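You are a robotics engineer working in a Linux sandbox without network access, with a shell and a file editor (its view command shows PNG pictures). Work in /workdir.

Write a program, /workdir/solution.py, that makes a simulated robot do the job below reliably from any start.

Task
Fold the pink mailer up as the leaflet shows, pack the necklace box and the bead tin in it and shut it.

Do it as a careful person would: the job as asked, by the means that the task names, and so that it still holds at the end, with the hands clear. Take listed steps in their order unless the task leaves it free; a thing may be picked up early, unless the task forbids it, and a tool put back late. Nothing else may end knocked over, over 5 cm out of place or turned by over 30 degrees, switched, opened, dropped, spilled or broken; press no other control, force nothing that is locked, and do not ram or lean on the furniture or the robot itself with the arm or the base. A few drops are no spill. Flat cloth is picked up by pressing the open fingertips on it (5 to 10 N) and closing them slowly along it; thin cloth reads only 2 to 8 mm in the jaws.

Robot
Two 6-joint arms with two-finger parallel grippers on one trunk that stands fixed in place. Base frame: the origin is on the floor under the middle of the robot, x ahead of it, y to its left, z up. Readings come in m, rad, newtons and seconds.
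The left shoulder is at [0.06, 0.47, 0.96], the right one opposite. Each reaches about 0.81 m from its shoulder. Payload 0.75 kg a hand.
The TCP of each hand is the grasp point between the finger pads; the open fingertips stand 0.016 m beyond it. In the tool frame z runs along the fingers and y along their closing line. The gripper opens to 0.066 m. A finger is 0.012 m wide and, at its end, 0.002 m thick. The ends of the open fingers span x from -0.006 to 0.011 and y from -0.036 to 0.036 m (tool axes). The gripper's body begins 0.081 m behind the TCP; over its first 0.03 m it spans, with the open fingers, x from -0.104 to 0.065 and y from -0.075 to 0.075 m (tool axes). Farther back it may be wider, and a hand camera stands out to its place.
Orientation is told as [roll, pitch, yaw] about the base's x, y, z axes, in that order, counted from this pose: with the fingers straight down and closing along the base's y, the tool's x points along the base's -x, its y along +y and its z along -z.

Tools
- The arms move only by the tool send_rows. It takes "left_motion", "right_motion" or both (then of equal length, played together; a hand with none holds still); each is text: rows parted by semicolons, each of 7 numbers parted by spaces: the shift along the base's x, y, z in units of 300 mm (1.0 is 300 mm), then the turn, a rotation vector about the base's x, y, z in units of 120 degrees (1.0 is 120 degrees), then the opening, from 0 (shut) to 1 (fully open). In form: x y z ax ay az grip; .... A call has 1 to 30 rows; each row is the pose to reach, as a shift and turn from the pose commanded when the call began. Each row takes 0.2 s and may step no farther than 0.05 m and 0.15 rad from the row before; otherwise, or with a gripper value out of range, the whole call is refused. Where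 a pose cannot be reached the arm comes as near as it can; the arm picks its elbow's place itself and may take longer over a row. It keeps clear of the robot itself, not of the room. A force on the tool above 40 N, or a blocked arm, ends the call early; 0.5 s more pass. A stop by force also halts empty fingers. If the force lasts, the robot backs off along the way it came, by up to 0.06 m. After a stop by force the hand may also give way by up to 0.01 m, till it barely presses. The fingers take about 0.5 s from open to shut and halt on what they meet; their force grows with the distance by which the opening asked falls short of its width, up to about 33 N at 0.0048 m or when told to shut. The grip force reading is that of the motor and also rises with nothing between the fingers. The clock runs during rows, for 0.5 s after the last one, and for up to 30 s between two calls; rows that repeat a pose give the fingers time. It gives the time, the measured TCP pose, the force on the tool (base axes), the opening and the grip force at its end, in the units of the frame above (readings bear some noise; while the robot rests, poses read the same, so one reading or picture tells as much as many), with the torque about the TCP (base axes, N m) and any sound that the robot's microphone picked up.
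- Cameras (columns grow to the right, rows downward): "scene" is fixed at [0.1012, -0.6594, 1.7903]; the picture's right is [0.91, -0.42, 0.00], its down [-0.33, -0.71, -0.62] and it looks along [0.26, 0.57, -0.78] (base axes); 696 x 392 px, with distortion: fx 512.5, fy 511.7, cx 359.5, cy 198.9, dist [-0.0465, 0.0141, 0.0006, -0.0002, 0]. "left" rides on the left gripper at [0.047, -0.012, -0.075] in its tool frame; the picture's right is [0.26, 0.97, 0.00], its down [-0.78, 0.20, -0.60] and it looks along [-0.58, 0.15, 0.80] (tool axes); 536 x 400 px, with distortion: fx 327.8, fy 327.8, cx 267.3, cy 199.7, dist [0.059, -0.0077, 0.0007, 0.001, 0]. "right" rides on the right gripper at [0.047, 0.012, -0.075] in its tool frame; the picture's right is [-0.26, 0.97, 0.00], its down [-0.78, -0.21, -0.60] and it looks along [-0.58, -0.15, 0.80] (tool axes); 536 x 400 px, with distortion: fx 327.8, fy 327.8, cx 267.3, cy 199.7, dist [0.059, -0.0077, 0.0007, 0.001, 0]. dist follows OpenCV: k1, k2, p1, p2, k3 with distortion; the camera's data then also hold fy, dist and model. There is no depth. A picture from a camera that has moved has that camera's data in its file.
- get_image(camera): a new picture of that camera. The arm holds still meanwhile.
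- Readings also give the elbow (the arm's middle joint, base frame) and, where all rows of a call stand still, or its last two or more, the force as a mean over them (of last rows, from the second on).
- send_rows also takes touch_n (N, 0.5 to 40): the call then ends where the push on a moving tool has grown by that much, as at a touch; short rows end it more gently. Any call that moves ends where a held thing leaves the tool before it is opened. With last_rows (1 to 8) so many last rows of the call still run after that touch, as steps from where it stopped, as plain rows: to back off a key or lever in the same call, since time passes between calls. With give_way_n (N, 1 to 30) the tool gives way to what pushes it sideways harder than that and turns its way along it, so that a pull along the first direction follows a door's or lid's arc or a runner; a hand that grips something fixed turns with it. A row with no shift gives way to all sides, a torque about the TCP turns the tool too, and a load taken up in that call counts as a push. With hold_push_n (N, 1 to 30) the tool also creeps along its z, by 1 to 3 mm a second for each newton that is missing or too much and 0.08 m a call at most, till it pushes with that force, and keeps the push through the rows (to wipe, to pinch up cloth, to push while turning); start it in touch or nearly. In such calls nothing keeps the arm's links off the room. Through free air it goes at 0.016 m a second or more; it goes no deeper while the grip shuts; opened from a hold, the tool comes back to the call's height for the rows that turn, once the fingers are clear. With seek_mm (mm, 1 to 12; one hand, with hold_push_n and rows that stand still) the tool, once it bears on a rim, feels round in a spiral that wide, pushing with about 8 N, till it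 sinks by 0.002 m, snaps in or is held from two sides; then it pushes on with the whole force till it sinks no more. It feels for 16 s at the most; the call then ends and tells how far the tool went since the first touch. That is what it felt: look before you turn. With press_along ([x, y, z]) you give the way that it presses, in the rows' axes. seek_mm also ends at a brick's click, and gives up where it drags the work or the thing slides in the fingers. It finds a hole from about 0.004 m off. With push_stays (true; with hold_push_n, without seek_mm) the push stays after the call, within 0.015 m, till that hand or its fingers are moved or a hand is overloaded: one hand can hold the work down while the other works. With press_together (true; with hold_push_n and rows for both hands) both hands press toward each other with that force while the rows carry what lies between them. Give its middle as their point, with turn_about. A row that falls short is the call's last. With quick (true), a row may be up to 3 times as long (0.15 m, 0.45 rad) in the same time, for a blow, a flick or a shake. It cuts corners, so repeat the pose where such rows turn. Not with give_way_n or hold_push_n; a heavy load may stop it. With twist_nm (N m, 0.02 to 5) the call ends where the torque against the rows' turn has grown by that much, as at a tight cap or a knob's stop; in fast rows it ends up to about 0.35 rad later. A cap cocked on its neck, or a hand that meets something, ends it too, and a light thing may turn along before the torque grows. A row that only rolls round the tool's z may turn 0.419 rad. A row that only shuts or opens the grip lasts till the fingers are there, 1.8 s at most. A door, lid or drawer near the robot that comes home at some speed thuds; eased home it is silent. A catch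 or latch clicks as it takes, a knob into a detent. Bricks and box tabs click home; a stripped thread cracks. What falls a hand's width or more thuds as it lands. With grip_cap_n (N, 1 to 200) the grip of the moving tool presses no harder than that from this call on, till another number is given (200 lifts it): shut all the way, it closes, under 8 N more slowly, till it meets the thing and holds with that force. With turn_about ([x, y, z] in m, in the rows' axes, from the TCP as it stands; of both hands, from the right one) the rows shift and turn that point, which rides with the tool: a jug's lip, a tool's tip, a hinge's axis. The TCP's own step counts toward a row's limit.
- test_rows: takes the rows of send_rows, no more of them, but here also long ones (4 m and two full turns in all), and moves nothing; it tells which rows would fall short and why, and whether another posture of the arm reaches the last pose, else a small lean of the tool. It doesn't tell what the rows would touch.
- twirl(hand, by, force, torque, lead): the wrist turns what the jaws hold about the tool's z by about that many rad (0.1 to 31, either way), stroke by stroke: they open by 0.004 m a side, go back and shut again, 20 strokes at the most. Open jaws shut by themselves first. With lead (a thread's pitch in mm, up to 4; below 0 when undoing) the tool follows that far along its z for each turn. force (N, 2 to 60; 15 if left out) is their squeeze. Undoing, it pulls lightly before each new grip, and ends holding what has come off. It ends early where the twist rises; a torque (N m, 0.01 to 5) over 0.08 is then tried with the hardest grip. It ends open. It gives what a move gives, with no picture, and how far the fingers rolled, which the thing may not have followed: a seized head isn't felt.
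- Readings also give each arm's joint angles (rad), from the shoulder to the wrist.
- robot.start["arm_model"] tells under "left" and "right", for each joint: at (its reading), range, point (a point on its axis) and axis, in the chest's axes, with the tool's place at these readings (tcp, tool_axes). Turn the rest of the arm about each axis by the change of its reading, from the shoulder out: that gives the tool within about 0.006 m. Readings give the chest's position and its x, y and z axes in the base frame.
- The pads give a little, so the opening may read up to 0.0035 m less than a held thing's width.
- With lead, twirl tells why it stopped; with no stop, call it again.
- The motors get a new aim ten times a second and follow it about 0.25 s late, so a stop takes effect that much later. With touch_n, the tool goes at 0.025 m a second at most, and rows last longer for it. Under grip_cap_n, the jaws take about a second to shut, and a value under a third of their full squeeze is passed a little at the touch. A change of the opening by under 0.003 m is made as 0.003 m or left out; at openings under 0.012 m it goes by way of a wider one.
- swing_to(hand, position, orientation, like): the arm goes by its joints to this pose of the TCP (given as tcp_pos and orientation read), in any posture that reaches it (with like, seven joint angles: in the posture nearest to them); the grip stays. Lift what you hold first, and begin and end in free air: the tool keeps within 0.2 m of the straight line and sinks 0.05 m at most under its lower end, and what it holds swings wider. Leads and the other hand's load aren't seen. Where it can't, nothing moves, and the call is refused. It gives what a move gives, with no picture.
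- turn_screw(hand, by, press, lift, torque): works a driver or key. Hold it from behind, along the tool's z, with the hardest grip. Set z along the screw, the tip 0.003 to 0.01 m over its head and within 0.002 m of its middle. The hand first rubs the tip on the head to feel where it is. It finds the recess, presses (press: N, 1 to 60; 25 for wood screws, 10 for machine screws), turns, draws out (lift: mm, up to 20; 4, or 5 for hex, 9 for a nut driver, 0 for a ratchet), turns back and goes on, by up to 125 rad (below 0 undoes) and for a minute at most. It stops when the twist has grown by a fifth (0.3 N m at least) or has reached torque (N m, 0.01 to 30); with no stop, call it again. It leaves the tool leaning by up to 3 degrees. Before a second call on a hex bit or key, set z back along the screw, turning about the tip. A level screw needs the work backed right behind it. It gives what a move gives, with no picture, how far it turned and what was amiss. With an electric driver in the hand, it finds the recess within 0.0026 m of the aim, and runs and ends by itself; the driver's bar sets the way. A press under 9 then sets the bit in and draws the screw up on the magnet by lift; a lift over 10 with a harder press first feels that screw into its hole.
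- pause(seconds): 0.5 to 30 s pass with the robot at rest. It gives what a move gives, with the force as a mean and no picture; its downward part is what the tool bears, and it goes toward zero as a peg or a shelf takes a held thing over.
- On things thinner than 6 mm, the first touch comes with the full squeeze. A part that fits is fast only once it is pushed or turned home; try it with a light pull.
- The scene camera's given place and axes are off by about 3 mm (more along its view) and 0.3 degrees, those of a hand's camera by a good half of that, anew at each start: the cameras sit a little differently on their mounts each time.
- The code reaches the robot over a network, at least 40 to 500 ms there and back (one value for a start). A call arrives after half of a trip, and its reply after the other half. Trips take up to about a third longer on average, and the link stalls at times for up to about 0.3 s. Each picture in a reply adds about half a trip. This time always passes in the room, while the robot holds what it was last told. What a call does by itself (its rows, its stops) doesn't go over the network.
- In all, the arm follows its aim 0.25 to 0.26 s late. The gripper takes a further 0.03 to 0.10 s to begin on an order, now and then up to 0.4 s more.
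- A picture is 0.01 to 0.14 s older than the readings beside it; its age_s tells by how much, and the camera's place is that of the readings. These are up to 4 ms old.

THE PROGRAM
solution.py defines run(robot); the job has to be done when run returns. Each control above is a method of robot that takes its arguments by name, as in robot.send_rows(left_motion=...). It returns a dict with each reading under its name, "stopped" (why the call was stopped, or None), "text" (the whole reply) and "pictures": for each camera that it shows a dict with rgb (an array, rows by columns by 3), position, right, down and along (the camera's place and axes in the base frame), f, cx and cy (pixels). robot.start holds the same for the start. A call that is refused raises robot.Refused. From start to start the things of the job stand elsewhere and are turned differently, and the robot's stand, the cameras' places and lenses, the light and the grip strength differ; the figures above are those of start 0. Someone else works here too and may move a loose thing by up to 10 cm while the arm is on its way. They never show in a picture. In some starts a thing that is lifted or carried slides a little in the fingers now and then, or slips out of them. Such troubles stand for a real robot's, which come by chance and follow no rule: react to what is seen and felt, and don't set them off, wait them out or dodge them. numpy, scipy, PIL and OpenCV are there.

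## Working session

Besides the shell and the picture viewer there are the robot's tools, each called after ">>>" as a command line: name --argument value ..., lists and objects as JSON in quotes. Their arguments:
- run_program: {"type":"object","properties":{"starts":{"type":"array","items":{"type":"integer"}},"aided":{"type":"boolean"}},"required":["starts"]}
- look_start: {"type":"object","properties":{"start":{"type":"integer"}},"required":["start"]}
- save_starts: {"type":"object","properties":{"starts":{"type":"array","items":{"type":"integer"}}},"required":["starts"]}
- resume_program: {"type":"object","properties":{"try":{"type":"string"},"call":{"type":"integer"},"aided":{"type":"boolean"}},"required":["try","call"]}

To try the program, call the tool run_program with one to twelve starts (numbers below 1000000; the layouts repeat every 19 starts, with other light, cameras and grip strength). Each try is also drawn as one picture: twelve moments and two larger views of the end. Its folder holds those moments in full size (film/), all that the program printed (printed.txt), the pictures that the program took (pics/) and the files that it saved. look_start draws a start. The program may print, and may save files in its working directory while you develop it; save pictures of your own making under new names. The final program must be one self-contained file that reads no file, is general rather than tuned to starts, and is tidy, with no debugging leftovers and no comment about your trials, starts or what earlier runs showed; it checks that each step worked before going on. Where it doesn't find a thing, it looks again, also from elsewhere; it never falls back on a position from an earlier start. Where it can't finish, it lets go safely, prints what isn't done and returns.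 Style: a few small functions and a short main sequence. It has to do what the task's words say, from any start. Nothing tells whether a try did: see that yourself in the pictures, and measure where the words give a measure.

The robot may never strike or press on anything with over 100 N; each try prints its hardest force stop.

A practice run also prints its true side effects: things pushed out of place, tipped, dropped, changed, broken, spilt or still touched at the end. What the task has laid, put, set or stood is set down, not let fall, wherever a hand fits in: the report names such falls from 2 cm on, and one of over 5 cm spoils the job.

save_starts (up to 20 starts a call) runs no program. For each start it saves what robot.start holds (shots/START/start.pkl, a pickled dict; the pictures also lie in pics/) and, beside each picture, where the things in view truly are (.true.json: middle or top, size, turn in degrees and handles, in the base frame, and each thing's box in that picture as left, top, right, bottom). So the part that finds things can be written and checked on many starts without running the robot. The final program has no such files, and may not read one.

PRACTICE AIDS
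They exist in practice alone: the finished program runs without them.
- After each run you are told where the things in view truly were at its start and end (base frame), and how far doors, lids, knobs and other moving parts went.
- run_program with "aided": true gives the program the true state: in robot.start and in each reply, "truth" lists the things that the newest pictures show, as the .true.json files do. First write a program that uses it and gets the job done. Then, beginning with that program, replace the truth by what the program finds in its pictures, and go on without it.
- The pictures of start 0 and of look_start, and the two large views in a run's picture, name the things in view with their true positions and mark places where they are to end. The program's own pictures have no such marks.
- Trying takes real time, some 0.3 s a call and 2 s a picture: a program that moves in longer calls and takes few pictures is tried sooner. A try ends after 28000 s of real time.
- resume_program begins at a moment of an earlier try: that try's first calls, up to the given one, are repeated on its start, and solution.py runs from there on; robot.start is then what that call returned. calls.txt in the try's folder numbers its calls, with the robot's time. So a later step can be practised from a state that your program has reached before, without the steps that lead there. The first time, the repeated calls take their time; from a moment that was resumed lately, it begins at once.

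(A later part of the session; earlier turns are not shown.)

```bash
cd /workdir && head -29 runs/054*/printed.txt | cut -c1-120
```

```text
pinch (-5, 50, -1) 6
touch #435 [ -2.9 -89.7  68.7] e [2. 2. 5.] M322,82,22,0 topR:81 
top #437 [ -3.8 -87.9  65.7] e [ 0.  2. -3.] M322,80,22,0 topR:86 innerR:99? 
top #440 [  2.8 -89.1  92.6] e [3. 1. 6.] M321,76,21,0 topR:92 innerR:99? 
pinched #445 [ -1.4 -97.   41.8] e [ 0.  1. -0.] M316,83,23,0 front:90 outerR:90 fearR:90? topR:92 innerR:99? back:90 be
8.5
[(16.0, 0, -1), (249.0, 15, -1), (486.0, 0, 1), (646.0, 15, 1), (780.0, 45, 1), (989.0, 45, -1), (1189.0, 30, -1), (1472
shut #456 [ 73.5  67.  218. ] e [-1. -1.  1.] M316,83,23,0 tuck:-2 lid:-2 back:90 wingL:0 
2.0
1 #458 [ 41.6  66.2 207.9] e [-6. -1.  1.] M315,83,23,0 tuck:44 lid:1 back:89 wingL:0 
6 #460 [ 31.8  66.2 178.1] e [-7. -0. -2.] M314,84,23,0 tuck:95 lid:-1 back:89 wingL:0 
11 #462 [ 45.7  66.1 149.7] e [-8.  1. -6.] M314,85,23,0 tuck:144 lid:-0 back:89 wingL:-31 
rest #467 [ 39.1 136.3 188.1] e [0. 1. 8.] M314,85,23,0 tuck:87 lid:-1 back:89 wingL:-15 
saved g1 call 467
[(3.0, (0, 75, 180)), (5.0, (0, 65, 180)), (12.0, (0, 55, 180)), (13.0, (0, 45, 0)), (17.0, (0, 55, 0)), (34.0, (0, 45, 
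14 #476 [ 68.8 117.8  99.5] e [-0.  2.  3.] M313,85,23,0 wingL:12 lid:3 tuck:87 back:90 
62 #477 [ 70.5 103.1  98.3] e [10.  2.  1.] M312,85,24,0 wingL:28 lid:7 tuck:87 back:91 
109 #478 [54.6 77.5 96. ] e [-4. -1. -1.] M312,84,24,1 wingL:116 lid:4 tuck:87 back:91 
156 #479 [57.5 61.9 91.2] e [-2.  1. -6.] M313,84,23,0 wingL:160 lid:1 tuck:87 back:91 
peak #480 [57.5 61.9 91.2] e [-2.  1. -6.] M313,84,23,0 wingL:159 lid:1 tuck:87 back:91 
14.0
rest #483 [ 54.  150.3 120. ] e [-2. -3.  7.] M313,84,23,0 wingL:95 lid:-1 tuck:87 back:90 
saved g2 call 483
pinch (-25, 20, -1) 42
travel left 4 0.8 [ 1.2  0.3  2.  -0.5  0.9 -1.2]
touch #495 [-25.2  93.1  66.3] e [-0.  2.  2.] M313,84,23,0 topL:81 
top #497 [-25.2  93.2  65.3] e [-0.  2. -1.] M313,84,23,0 topL:88 innerL:92 
top #500 [-24.6  98.1  86.3] e [ 0.  3. -1.] M313,84,23,0 topL:89 innerL:91 
pinched #507 [-26.1  94.9  42.6] e [-2.  1. -0.] M312,85,23,0 front:90 outerR:90 fearR:90? topR:93 innerR:99? back:90 be
```

```bash
cd /workdir; ls; wc -l *.py
```

```text
__pycache__
arm.py
card.py
core.py
crop.py
dev.py
ex.py
flatfit.py
kin.py
lab.py
lay.py
mont.py
old
ops.py
pics
pics.py
plan.py
rect.py
runs
shots
show.sh
solution.py
srch.py
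st
start0
t.py
t2.py
t3.py
top.py
v
   62 arm.py
   44 card.py
  375 core.py
    5 crop.py
   18 dev.py
   61 ex.py
   58 flatfit.py
   33 kin.py
   75 lab.py
   11 lay.py
   14 mont.py
  248 ops.py
   11 pics.py
   43 plan.py
   18 rect.py
   11 solution.py
   14 srch.py
   10 t.py
    8 t2.py
   15 t3.py
   19 top.py
 1153 total
```

```bash
cd /workdir; cat core.py lab.py
```

```text
import re

import cv2
import numpy as np
from scipy.optimize import least_squares
from scipy.spatial.transform import Rotation

# Lengths are in mm. Joint angles are in rad, all other angles in degrees.
TABLE, FAR_END, STAND_X, STAND_Z = 740.0, 650.0, 180.0, 842.0
STAND_EDGE = np.array([(STAND_X, y, STAND_Z) for y in range(-500, 600, 18)])
UP = np.array([0.0, 0.0, 1.0])
DOWN_TOOL = np.diag([-1.0, 1.0, -1.0])


def unit(v):
    return np.asarray(v, float) / np.linalg.norm(v)


def rot(vec):
    return cv2.Rodrigues(np.asarray(vec, float))[0]


def rotvec(R):
    return Rotation.from_matrix(R).as_rotvec()


def turn(axis, deg):
    return rot(np.radians(deg) * unit(axis))


def frame(R=np.eye(3), p=(0, 0, 0)):
    T = np.eye(4)
    T[:3, :3], T[:3, 3] = R, p
    return T


def inv(T):
    return frame(T[:3, :3].T, -T[:3, :3].T @ T[:3, 3])


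def apply(T, P):
    return np.asarray(P, float) @ T[:3, :3].T + T[:3, 3]


def about(point, axis, deg):
    R = turn(axis, deg)
    return frame(R, point - R @ np.asarray(point, float))


def shifted(T, by):
    return frame(p=by) @ T


def blend(A, B, t):
    return frame(rot(t * rotvec(B[:3, :3] @ A[:3, :3].T)) @ A[:3, :3], A[:3, 3] + t * (B[:3, 3] - A[:3, 3]))


def heading(deg):
    return np.array([np.cos(np.radians(deg)), np.sin(np.radians(deg)), 0.0])


def lean(azimuth, tilt, roll=0):
    """Fingers point down, leaning by tilt towards azimuth. At roll 0 they close level, the camera underneath."""
    return turn(UP, azimuth) @ turn((0, 1, 0), -tilt) @ turn(UP, roll) @ DOWN_TOOL


def placed(R, point, local):
    """The tool pose of orientation R that puts its point `local` at `point`."""
    return frame(R, np.asarray(point, float) - R @ np.asarray(local, float))


# ---------------------------------------------------------------- arms

UPPER_ARM, FOREARM, HAND = np.array([59.6, 0.0, 300.0]), 300.0, 199.8
UPPER_LEN, UPPER_SKEW = np.linalg.norm(UPPER_ARM), np.arctan2(59.6, 300.0)
Q_LOW = np.array([-2.95, -1.75, UPPER_SKEW + 0.15, -2.95, 0.1, -2.9])
Q_HIGH = np.array([2.95, 1.18, 3.0, 2.95, 2.1, 2.9])
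STIFFNESS = np.array([80, 280, 220, 60, 40, 12.0]) * 1e3
FRICTION = np.array([0.0045, 0.011, 0.006, 0.003, 0.002, 0.004])
TIP = np.array([4.0, 0.0, 15.0])


def rz(a):
    return np.array([[np.cos(a), -np.sin(a), 0], [np.sin(a), np.cos(a), 0], [0, 0, 1]])


def ry(a):
    return np.array([[np.cos(a), 0, np.sin(a)], [0, 1, 0], [-np.sin(a), 0, np.cos(a)]])


def wrap(a):
    return (a + np.pi) % (2 * np.pi) - np.pi


def shoulder(side):
    return np.array([60.0, 470.0 * side, 960.0])


def forward(side, q):
    A = rz(-side * q[0]) @ ry(q[1])
    B = A @ ry(q[2])
    R = B @ rz(-side * q[3]) @ ry(q[4]) @ rz(-side * q[5])
    return frame(R, shoulder(side) + A @ UPPER_ARM + B[:, 2] * FOREARM + R[:, 2] * HAND)


def joints_for(side, T):
    """The joint angles for a pose, or for a stack of poses. Out of reach, the elbow angle turns negative."""
    x, y, z = np.moveaxis(T[..., :3, 3] - T[..., :3, 2] * HAND - shoulder(side), -1, 0)
    waist = np.arctan2(y, x)
    c = (x * x + y * y + z * z - UPPER_LEN ** 2 - FOREARM ** 2) / (2 * UPPER_LEN * FOREARM)
    bend = np.arccos(np.clip(c, -1, 1))
    lift = np.arctan2(np.hypot(x, y), z) - np.arctan2(FOREARM * np.sin(bend), UPPER_LEN + FOREARM * np.cos(bend))
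    fore = Rotation.from_euler("ZY", np.stack([waist, lift + bend], -1).reshape(-1, 2)).inv().as_matrix()
    W = fore.reshape(T[..., :3, :3].shape) @ T[..., :3, :3]
    return np.stack([-side * waist, lift - UPPER_SKEW, bend + UPPER_SKEW - 5 * np.maximum(c - 1, 0),
                     -side * np.arctan2(W[..., 1, 2], W[..., 0, 2]), np.arccos(np.clip(W[..., 2, 2], -1, 1)),
                     -side * np.arctan2(W[..., 2, 1], -W[..., 2, 0])], -1)


def slack(q):
    return np.minimum(q - Q_LOW, Q_HIGH - q).min(-1)


def sag(q):
    fore = FOREARM * np.sin(q[1] + q[2])
    return np.array([0, 42e-6 * (UPPER_LEN * np.sin(q[1] + UPPER_SKEW) + fore), 36e-6 * fore, 0, 0, 0])


# Behind the fingers the hand is made of boxes (tool frame): rail, two cameras, wrist.
BODY = np.array([[(-35, -75, -105), (22, 75, -81)], [(-105, -23, -140), (-30, 23, -90)],
                 [(30, -26, -100), (65, 26, -68)], [(-32, -35, -230), (32, 35, -100)]])


def hand_points(T, gap, n=2):
    fingers = [[(-1 - 0.37 * k, -gap / 2 - 2 - 0.46 * k, 15 - k), (9 + 0.21 * k, gap / 2 + 2 + 0.46 * k, 15 - k)]
               for k in (0, 30, 57)]
    grid = np.stack(np.meshgrid(*[np.linspace(0, 1, n)] * 3), -1).reshape(-1, 3)
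    P = np.concatenate([low + grid * (high - low) for low, high in np.concatenate([BODY, fingers])])
    return P @ np.swapaxes(T[..., :3, :3], -1, -2) + T[..., None, :3, 3]


def seen_from(T, P):
    return ((P - T[..., None, :3, 3]) @ T[..., :3, :3]).astype(np.float32)


def finger_room(T, things, gap):
    """How far the tapering fingers keep from the points."""
    x, y, z = np.moveaxis(seen_from(T, things), -1, 0)
    k = np.clip(15 - z, 0, 57)
    return np.max([np.abs(y) - gap / 2 - 2 - 0.46 * k, x - 9 - 0.21 * k, -1 - 0.37 * k - x, z - 15, -81 - z], 0).min(-1)


def body_room(T, things):
    """How far the rest of the hand keeps from the points, the table, the robot's stand and the leaflet."""
    P = np.moveaxis(seen_from(T, np.vstack([things, STAND_EDGE])), -1, 0)
    d = [np.max([np.maximum(a - p, p - b) for p, a, b in zip(P, *box.tolist())], 0).min(-1) for box in BODY]
    x, _, z = np.moveaxis(hand_points(T, 0)[..., :32, :], -1, 0)
    return np.min(d + [np.min([z - TABLE, np.maximum(x - STAND_X, z - STAND_Z), np.maximum(FAR_END - x, z - 1010)], 0).min(-1)], 0)


def clearance(T, things, gap):
    return np.minimum(np.minimum(finger_room(T, things, gap), body_room(T, things)), T[..., 2, 3] - TABLE - 15)


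class Arm:
    """One arm, steered by where its tool truly is: joint offsets, sag and friction are made up for."""

    def __init__(self, robot, name):
        self.robot, self.name, self.side = robot, name, 1 if name == "left" else -1
        self.offset, self.drag, self.load = np.zeros((3, 6))
        self.lag = np.stack([np.zeros(6), FRICTION], 1)  # per joint: steady droop, friction
        self.lag_cov = np.array([np.diag([0.005, 0.3 * f]) ** 2 for f in FRICTION])
        self.grip, self.push, self.contact = 1.0, np.zeros(3), TIP
        self.take(robot.start)
        self.resync()

    def take(self, reply):
        R = Rotation.from_euler("xyz", reply[self.name + "_orientation"]).as_matrix() @ DOWN_TOOL
        self.read = frame(R, np.array(reply[self.name + "_tcp_pos"]) * 1e3)
        q = np.delete(reply[self.name + "_joint angles"], 2)
        fine = joints_for(self.side, self.read)
        self.q = (q + fine) / 2 if np.abs(fine - q).max() < 0.01 else q
        self.gap = reply[self.name + "_finger_gap"] * 1e3

    def resync(self):
        self.sent, self.aim, self.q_aim = self.read, self.pose(), self.q + self.offset

    def pose(self):
        return forward(self.side, self.q + self.offset)

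    def at(self, local=TIP):
        return apply(self.pose(), local)

    def command(self, T, push):
        q = joints_for(self.side, T)
        p = apply(T, self.contact)
        J = np.array([apply(forward(self.side, q + 1e-6 * e), self.contact) - p for e in np.eye(6)]) / 1e-6
        load = J @ push / STIFFNESS
        self.drag = np.clip(self.drag + (q + load - self.q_aim - self.load) / 0.0015, -1, 1)
        self.q_aim, self.load = q, load
        return forward(self.side, q - self.offset - sag(q) + self.lag[:, 0] + self.drag * self.lag[:, 1] + load)

    def steps(self, way, step, swing):
        """Cuts waypoints (pose, or (pose, grip, push)) into rows."""
        out, A, g0, f0 = [], self.aim, self.grip, self.push
        for w in way:
            B, g, f = (w + (None, None))[:3] if isinstance(w, tuple) else (w, None, None)
            g, f = g0 if g is None else g, f0 if f is None else np.array(f, float)
            n = max(np.linalg.norm(B[:3, 3] - A[:3, 3]) / step, np.linalg.norm(f - f0) / 3,
                    np.degrees(np.linalg.norm(rotvec(B[:3, :3] @ A[:3, :3].T))) / swing)
            n = max(1, int(np.ceil(n - 1e-6)))
            out += [(blend(A, B, k / n), g0 + (g - g0) * k / n, f0 + (f - f0) * k / n) for k in range(1, n + 1)]
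            A, g0, f0 = B, g, f
        return out

    def rows(self, steps):
        poses = [self.command(T, push) for T, _, push in steps]
        rows = [[*(T[:3, 3] - self.sent[:3, 3]) / 300, *rotvec(T[:3, :3] @ self.sent[:3, :3].T) / np.radians(120), s[1]]
                for T, s in zip(poses, steps)]
        self.sent = poses[-1]
        self.aim, self.grip, self.push = steps[-1]
        return ";".join(" ".join(f"{x:.5f}" for x in row) for row in rows)

    def go(self, *way, step=30, swing=6, **options):
        """Follows the waypoints. Card that springs out of the fingers is no reason to stop."""
        steps = self.steps(way, step, swing)
        while steps:
            part, steps = steps[:24], steps[24:]
            reply = self.robot.send_rows(**{self.name + "_motion": self.rows(part)}, **options)
            self.take(reply)
            if reply["stopped"]:
                self.other.resume(reply)
            if "left the tool" in reply["text"]:
                self.sent = self.read
                steps = part[int(re.search(r"in row (\d+)", reply["text"])[1]) - 1:] + steps
            elif reply["stopped"] or "out of reach" in reply["text"]:
                self.resync()
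                return False
        return True

    def resume(self, reply):
        """A stop of either arm ends the push of both: takes it up again."""
        self.take(reply)
        self.sent = self.read
        if self.push.any():
            self.take(self.robot.send_rows(**{self.name + "_motion": self.rows(self.steps([self.aim], 30, 6))}))

    def learn_lag(self):
        miss = np.clip(self.q_aim - self.offset - self.q, -0.02, 0.02)
        for j in np.flatnonzero(np.abs(self.drag) == 1):
            h, P = np.array([1.0, self.drag[j]]), self.lag_cov[j] + np.diag([0.002 ** 2, 0.0003 ** 2])
            gain = P @ h / (h @ P @ h + 0.0015 ** 2)
            self.lag[j] += gain * miss[j]
            self.lag_cov[j] = P - np.outer(gain, h @ P)

    def reach(self, *way, within=1.2, **options):
        """Goes through free air, then corrects until the contact point is where it should be."""
        self.go(*way, **options)
        for _ in range(3):
            self.learn_lag()
            if np.linalg.norm(self.at(self.contact) - apply(self.aim, self.contact)) < within:
                break
            self.q_aim = self.q + self.offset
            self.go(self.aim)

    def bear(self, force):
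        """From a touch: stays where it has got to and presses down with this force."""
        self.aim = shifted(self.aim, UP * (self.at(self.contact) - apply(self.aim, self.contact)))
        self.q_aim = joints_for(self.side, self.aim)
        self.go((self.aim, None, -force * UP))

    def swing_to(self, T):
        self.push = np.zeros(3)
        self.sent, self.aim = self.command(T, self.push), T
        angles = Rotation.from_matrix(self.sent[:3, :3] @ DOWN_TOOL).as_euler("xyz")
        self.take(self.robot.swing_to(hand=self.name, position=(self.sent[:3, 3] / 1e3).tolist(), orientation=angles.tolist(),
                                      like=np.insert(self.q_aim - self.offset, 2, 0).tolist()))

    def travel(self, T, things, grip=None):
        """Goes to a pose in free air by the way that keeps best clear of the given points."""
        def lifted(q):
            A = forward(self.side, q)
            return [np.clip(joints_for(self.side, shifted(A, up * UP - back * A[:3, 2])), Q_LOW, Q_HIGH)
                    for back, up in ((0, 0), (70, 0), (0, 70), (90, 90), (0, 170), (120, 220))]

        def leg(a, b):
            return [forward(self.side, q) for q in np.linspace(a, b, int(np.abs(b - a).max() / 0.08) + 2)[1:]]

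        def cost(a, b):
            return sum(1 + max(0, 50 - clearance(P, things, self.gap)) ** 2 / 20 for P in leg(a, b))

        start, goal = self.q_aim, joints_for(self.side, T)
        outs, ins = [(cost(start, q), q) for q in lifted(start)], [(cost(q, goal), q) for q in lifted(goal)]
        _, a, b = min(((c + cost(a, b) + d, a, b) for c, a in outs for d, b in ins), key=lambda way: way[0])
        way = leg(start, a) + leg(a, b) + leg(b, goal)
        c = min(clearance(P, things, self.gap) for P in way)
        print("travel", self.name, round(c), round(slack(goal), 2), goal.round(2)) if c < 8 or slack(goal) < 0.05 else 0
        self.reach((way[0], grip, (0, 0, 0)), *way[1:], step=33, swing=6.5)


# ---------------------------------------------------------------- the mailer
# Its frame lies on the table under the middle of the base: u towards the lid, v to the left.

CARD = 2.8


def both_sides(half):
    return half + [(u, -v) for u, v in half[::-1]]


def mirrored(outline, su, sv):
    return [(u * su, v * sv) for u, v in outline]


EAR = [(63.5, 95), (63.5, 152), (106, 152), (121.1, 127), (121.2, 95)]
WING = [(126, 86.7), (129, 98.6), (134.5, 109), (144.2, 118.8), (158.3, 130.6), (178, 141), (217, 141), (236, 86.7)]
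OUTER = [(62.3, 98.4), (62.3, 161.8), (-62.3, 161.8), (-62.3, 98.4)]
TOP = [(58.2, 161.3), (58.2, 168.2), (-58.2, 168.2), (-58.2, 161.3)]
INNER = [(58, 168.2), (55, 229), (44, 229), (43, 231.3), (22, 231.3), (21, 229),
         (-21, 229), (-22, 231.3), (-43, 231.3), (-44, 229), (-55, 229), (-58, 168.2)]
SLOTS = [[(a, s * 88.8), (b, s * 88.8), (b, s * 93.8), (a, s * 93.8)] for s in (1, -1) for a, b in ((20, 45), (-45, -20))]
# name: (parent, a point of the crease, direction away from the crease, outline)
PANELS = {
    "base": (None, (0, 0), (1, 0), both_sides([(61.5, 98.4), (-61.5, 98.4)])),
    "front": ("base", (-61.5, 0), (-1, 0), both_sides([(-61.5, 95), (-124, 95), (-124, 11), (-117, 8), (-113.5, 3)])),
    "back": ("base", (61.5, 0), (1, 0), both_sides([(61.5, 95), (124.3, 95)])),
    "lid": ("back", (124.3, 0), (1, 0), both_sides([(124.3, 86.7), (244, 86.7)])),
    "tuck": ("lid", (244, 0), (1, 0), both_sides([(244, 83), (281, 82), (291, 79), (298, 72), (301, 62)])),
}
for _s, _n in ((1, "L"), (-1, "R")):
    PANELS["fear" + _n] = ("front", (0, 95 * _s), (0, _s), mirrored(EAR, -1, _s))
    PANELS["bear" + _n] = ("back", (0, 95 * _s), (0, _s), mirrored(EAR, 1, _s))
    PANELS["outer" + _n] = ("base", (0, 98.4 * _s), (0, _s), mirrored(OUTER, 1, _s))
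    PANELS["top" + _n] = ("outer" + _n, (0, 161.3 * _s), (0, _s), mirrored(TOP, 1, _s))
    PANELS["inner" + _n] = ("top" + _n, (0, 168.2 * _s), (0, _s), mirrored(INNER, 1, _s))
    PANELS["wing" + _n] = ("lid", (0, 86.7 * _s), (0, _s), mirrored(WING, 1, _s))


def panel_frames(angles):
    """For each panel, the motion from the flat blank to its folded place."""
    F = {}
    for name, (parent, crease, out, _) in PANELS.items():
        fold = about(np.array([*crease, CARD / 2]), (out[1], -out[0], 0), angles.get(name, 0.0))
        F[name] = F[parent] @ fold if parent else np.eye(4)
    return F


def panel_points(outline, step=14):
    P = np.array(outline, np.float32)
    grid = np.stack(np.meshgrid(*[np.arange(a, b, step) for a, b in zip(P.min(0), P.max(0))]), -1).reshape(-1, 2)
    inside = [g for g in grid if cv2.pointPolygonTest(P, g.tolist(), False) > 0]
    rim = [np.linspace(a, b, int(np.linalg.norm(b - a) / step) + 1, endpoint=False) for a, b in zip(P, np.roll(P, -1, 0))]
    return np.insert(np.vstack(inside + rim), 2, CARD / 2, 1)


PANEL_POINTS = {name: panel_points(panel[3]) for name, panel in PANELS.items()}


def mailer_points(M, angles):
    return np.vstack([apply(M @ F, PANEL_POINTS[name]) for name, F in panel_frames(angles).items()])


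def camera_pose(pic):
    u, _, vt = np.linalg.svd(np.array([pic["right"], pic["down"], pic["along"]]).T)
    return frame(u @ vt, np.array(pic["position"]) * 1e3)


def project(pic, X):
    z = np.maximum(X[..., 2], 1.0)
    x, y = X[..., 0] / z, X[..., 1] / z
    k1, k2, p1, p2, k3 = pic["dist"]
    r2 = np.minimum(x * x + y * y, 2)
    d = 1 + r2 * (k1 + r2 * (k2 + r2 * k3))
    return np.stack([pic["f"] * (x * d + 2 * p1 * x * y + p2 * (r2 + 2 * x * x)) + pic["cx"],
                     pic["fy"] * (y * d + p1 * (r2 + 2 * y * y) + 2 * p2 * x * y) + pic["cy"]], -1)
"""Development helpers: truth-driven world, clearance warnings, saved states."""
from core import *
import pickle,dev,flatfit,card
np.set_printoptions(precision=1,suppress=True,linewidth=200)
SHORT={'back wall':'back','front wall':'front','lid':'lid','tuck flap':'tuck'}
for a,b in(('left','L'),('right','R')): SHORT.update({a+' back ear':'bear'+b,a+' front ear':'fear'+b,a+' outer wall':'outer'+b,a+' wall top':'top'+b,a+' inner wall':'inner'+b,a+' lid wing':'wing'+b})
def boxes(side): return {'rail':(-35,22,-75,75,-105,-81),'d405':(-105,-30,-23,23,-140,-90),'cam':(30,65,-14-12*side,14-12*side,-100,-68),'motor':(-30,30,-35,35,-220,-100)}
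def boxpts(b): return np.stack(np.meshgrid(*[np.linspace(b[2*i],b[2*i+1],2+int((b[2*i+1]-b[2*i])/15)) for i in range(3)]),-1).reshape(-1,3)
def boxdist(b,P):
    d=np.maximum(np.array(b[::2])-P,P-np.array(b[1::2]));return (np.linalg.norm(np.maximum(d,0),axis=1)+np.minimum(d.max(1),0)).min()
def panelpts(n):
    P=np.array(PANELS[n][3],float);G=np.stack(np.meshgrid(np.arange(P[:,0].min(),P[:,0].max(),12),np.arange(P[:,1].min(),P[:,1].max(),12)),-1).reshape(-1,2)
    G=np.array([g for g in G if cv2.pointPolygonTest(P.astype('f4'),tuple(map(float,g)),False)>=0]+[a+t*(b-a) for a,b in zip(P,np.roll(P,-1,0)) for t in np.linspace(0,1,6)]);return np.c_[G,np.full(len(G),1.4)]
PP={n:panelpts(n) for n in PANELS}
def clear2(side,T,M,ang,other=None,lim=8):
    out={};F=panel_frames(ang);Ti=inv(T)
    for k,b in boxes(side).items():
        P=apply(T,boxpts(b));out[k+'-table']=P[:,2].min()-TABLE;out[k+'-platform']=boxdist((-500,178,-700,700,740,839),P)
        for n in PANELS: out[k+'-'+n]=boxdist(b,apply(Ti@M@F[n],PP[n]))
        if other is not None:
            for k2,b2 in boxes(-side).items(): out[k+'-other '+k2]=boxdist(b2,apply(inv(other),P))
    return {k:round(v) for k,v in out.items() if v<lim}
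class Rec(dev.Rec):
    def __getattr__(s,name):
        f=super().__getattr__(name)
        def call(**kw):
            r=f(**kw)
            ex=[l[:140] for l in r.get('text','').split('\n') if l and not l.startswith(('time','left_','right_','chest','left joints','right joints','stops so','truth'))]
            if ex and name!='get_image': print('!!',s.n,ex)
            return r
        return call
class Lab:
    def __init__(s,robot,state=None):
        s.r=Rec(robot);s.L=Arm(s.r,'left');s.R=Arm(s.r,'right');s.ang={};s.things={};s.L.other=s.R;s.R.other=s.L
        if state:
            d=pickle.load(open('/workdir/st/'+state,'rb'));s.r.n=d['n'];s.ang=d['ang'];s.M=d['M'];s.tilt=0
            for a in(s.L,s.R): a.__dict__.update(d[a.name])
            s.pic('scene');s.upd()
        else:
            s.upd()
            for a in(s.L,s.R): a.mount=inv(a.read)@camera_pose(robot.start['pictures'][a.name])
    def save(s,name):
        pickle.dump(dict(n=s.r.n,ang=s.ang,M=s.M,**{a.name:{k:v for k,v in a.__dict__.items() if k not in('robot','other')} for a in(s.L,s.R)}),open('/workdir/st/'+name,'wb'));print('saved',name,'call',s.r.n)
    def upd(s):
        s.seen=[]
        for t in s.r.last.get('truth',[]):
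            n=t['name'][12:];s.things[t['name']]=t
            if t['name']=='pink mailer': s.M=frame(turn(UP,t['yaw']+90),[t['centre'][0]*1e3,t['centre'][1]*1e3,TABLE]);s.tilt=t['tilt']
            elif n in SHORT: s.ang[SHORT[n]]=t['now'];s.seen.append(SHORT[n])
    def pose(s,p,R,loc=TIP): return s.M@placed(R,p,loc)
    def where(s,a,loc=None): return apply(inv(s.M),a.at(a.contact if loc is None else loc))
    def say(s,tag,a,names=None,loc=None):
        s.upd();err=a.at(a.contact)-apply(a.aim,a.contact)
        A=' '.join(f'{k}:{s.ang[k]:.0f}'+('' if k in s.seen else '?') for k in (names.split() if names else [k for k in s.ang if abs(s.ang[k])>1.5]) if k in s.ang)
        c=clear2(a.side,a.pose(),s.M,s.ang,(s.R if a is s.L else s.L).pose(),4)
        print(tag,f'#{s.r.n}',s.where(a,loc),'e',(s.M[:3,:3].T@err).round(),f'M{s.M[0,3]:.0f},{s.M[1,3]:.0f},{np.degrees(np.arctan2(s.M[1,0],s.M[0,0])):.0f},{s.tilt}',A,c or '')
    def travel(s,a,T,grip=None):
        o=s.R if a is s.L else s.L
        a.travel(T,np.vstack([mailer_points(s.M,s.ang),hand_points(o.pose(),o.gap,4)]),grip)
    def pic(s,*cams):
        for c in cams: r=s.r.get_image(camera=c)
        return r['pictures'][c]
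    def calib(s,a,poses):
        obs=[];m=lambda T:frame(T[:3,:3],T[:3,3]/1e3);mm=lambda T:frame(T[:3,:3],T[:3,3]*1e3)
        for i,T in enumerate(poses):
            (a.reach if i else a.swing_to)(T);c=s.pic(a.name);M=shifted(s.M,(0,0,1.4));q=joints_for(a.side,camera_pose(c)@inv(a.mount))
            CM,info=flatfit.fit(c,m(inv(forward(a.side,q+a.offset)@a.mount)@M),flatfit.finger_mask(c,a.gap/1e3,m(a.mount)))
            if info and info['n']>80: obs.append((q,M@inv(mm(CM))@inv(a.mount)))
            def f(x): return np.concatenate([np.r_[T[:3,3]-forward(a.side,q+x)[:3,3],rotvec(T[:3,:3]@forward(a.side,q+x)[:3,:3].T)*170] for q,T in obs]+[x/[.02,.01,.02,.05,.05,.05]])
            r=least_squares(f,a.offset);a.q_aim=a.q_aim+r.x-a.offset;a.offset=r.x;a.aim=forward(a.side,a.q_aim)
        print('cal',a.name,len(obs),np.degrees(a.offset),np.abs(r.fun[:-6]).max().round(1))
    def grasp(s,panel,uv,d,ang,flip=1,depth=TIP):
        "tool pose with the fingertips at flat point uv of the panel, pointing along flat direction d"
        z=unit([*d,0.]);y=-UP*flip
        return s.M@panel_frames({**s.ang,**ang})[panel]@placed(np.array([np.cross(y,z),y,z]).T,[*uv,CARD/2],depth)
```

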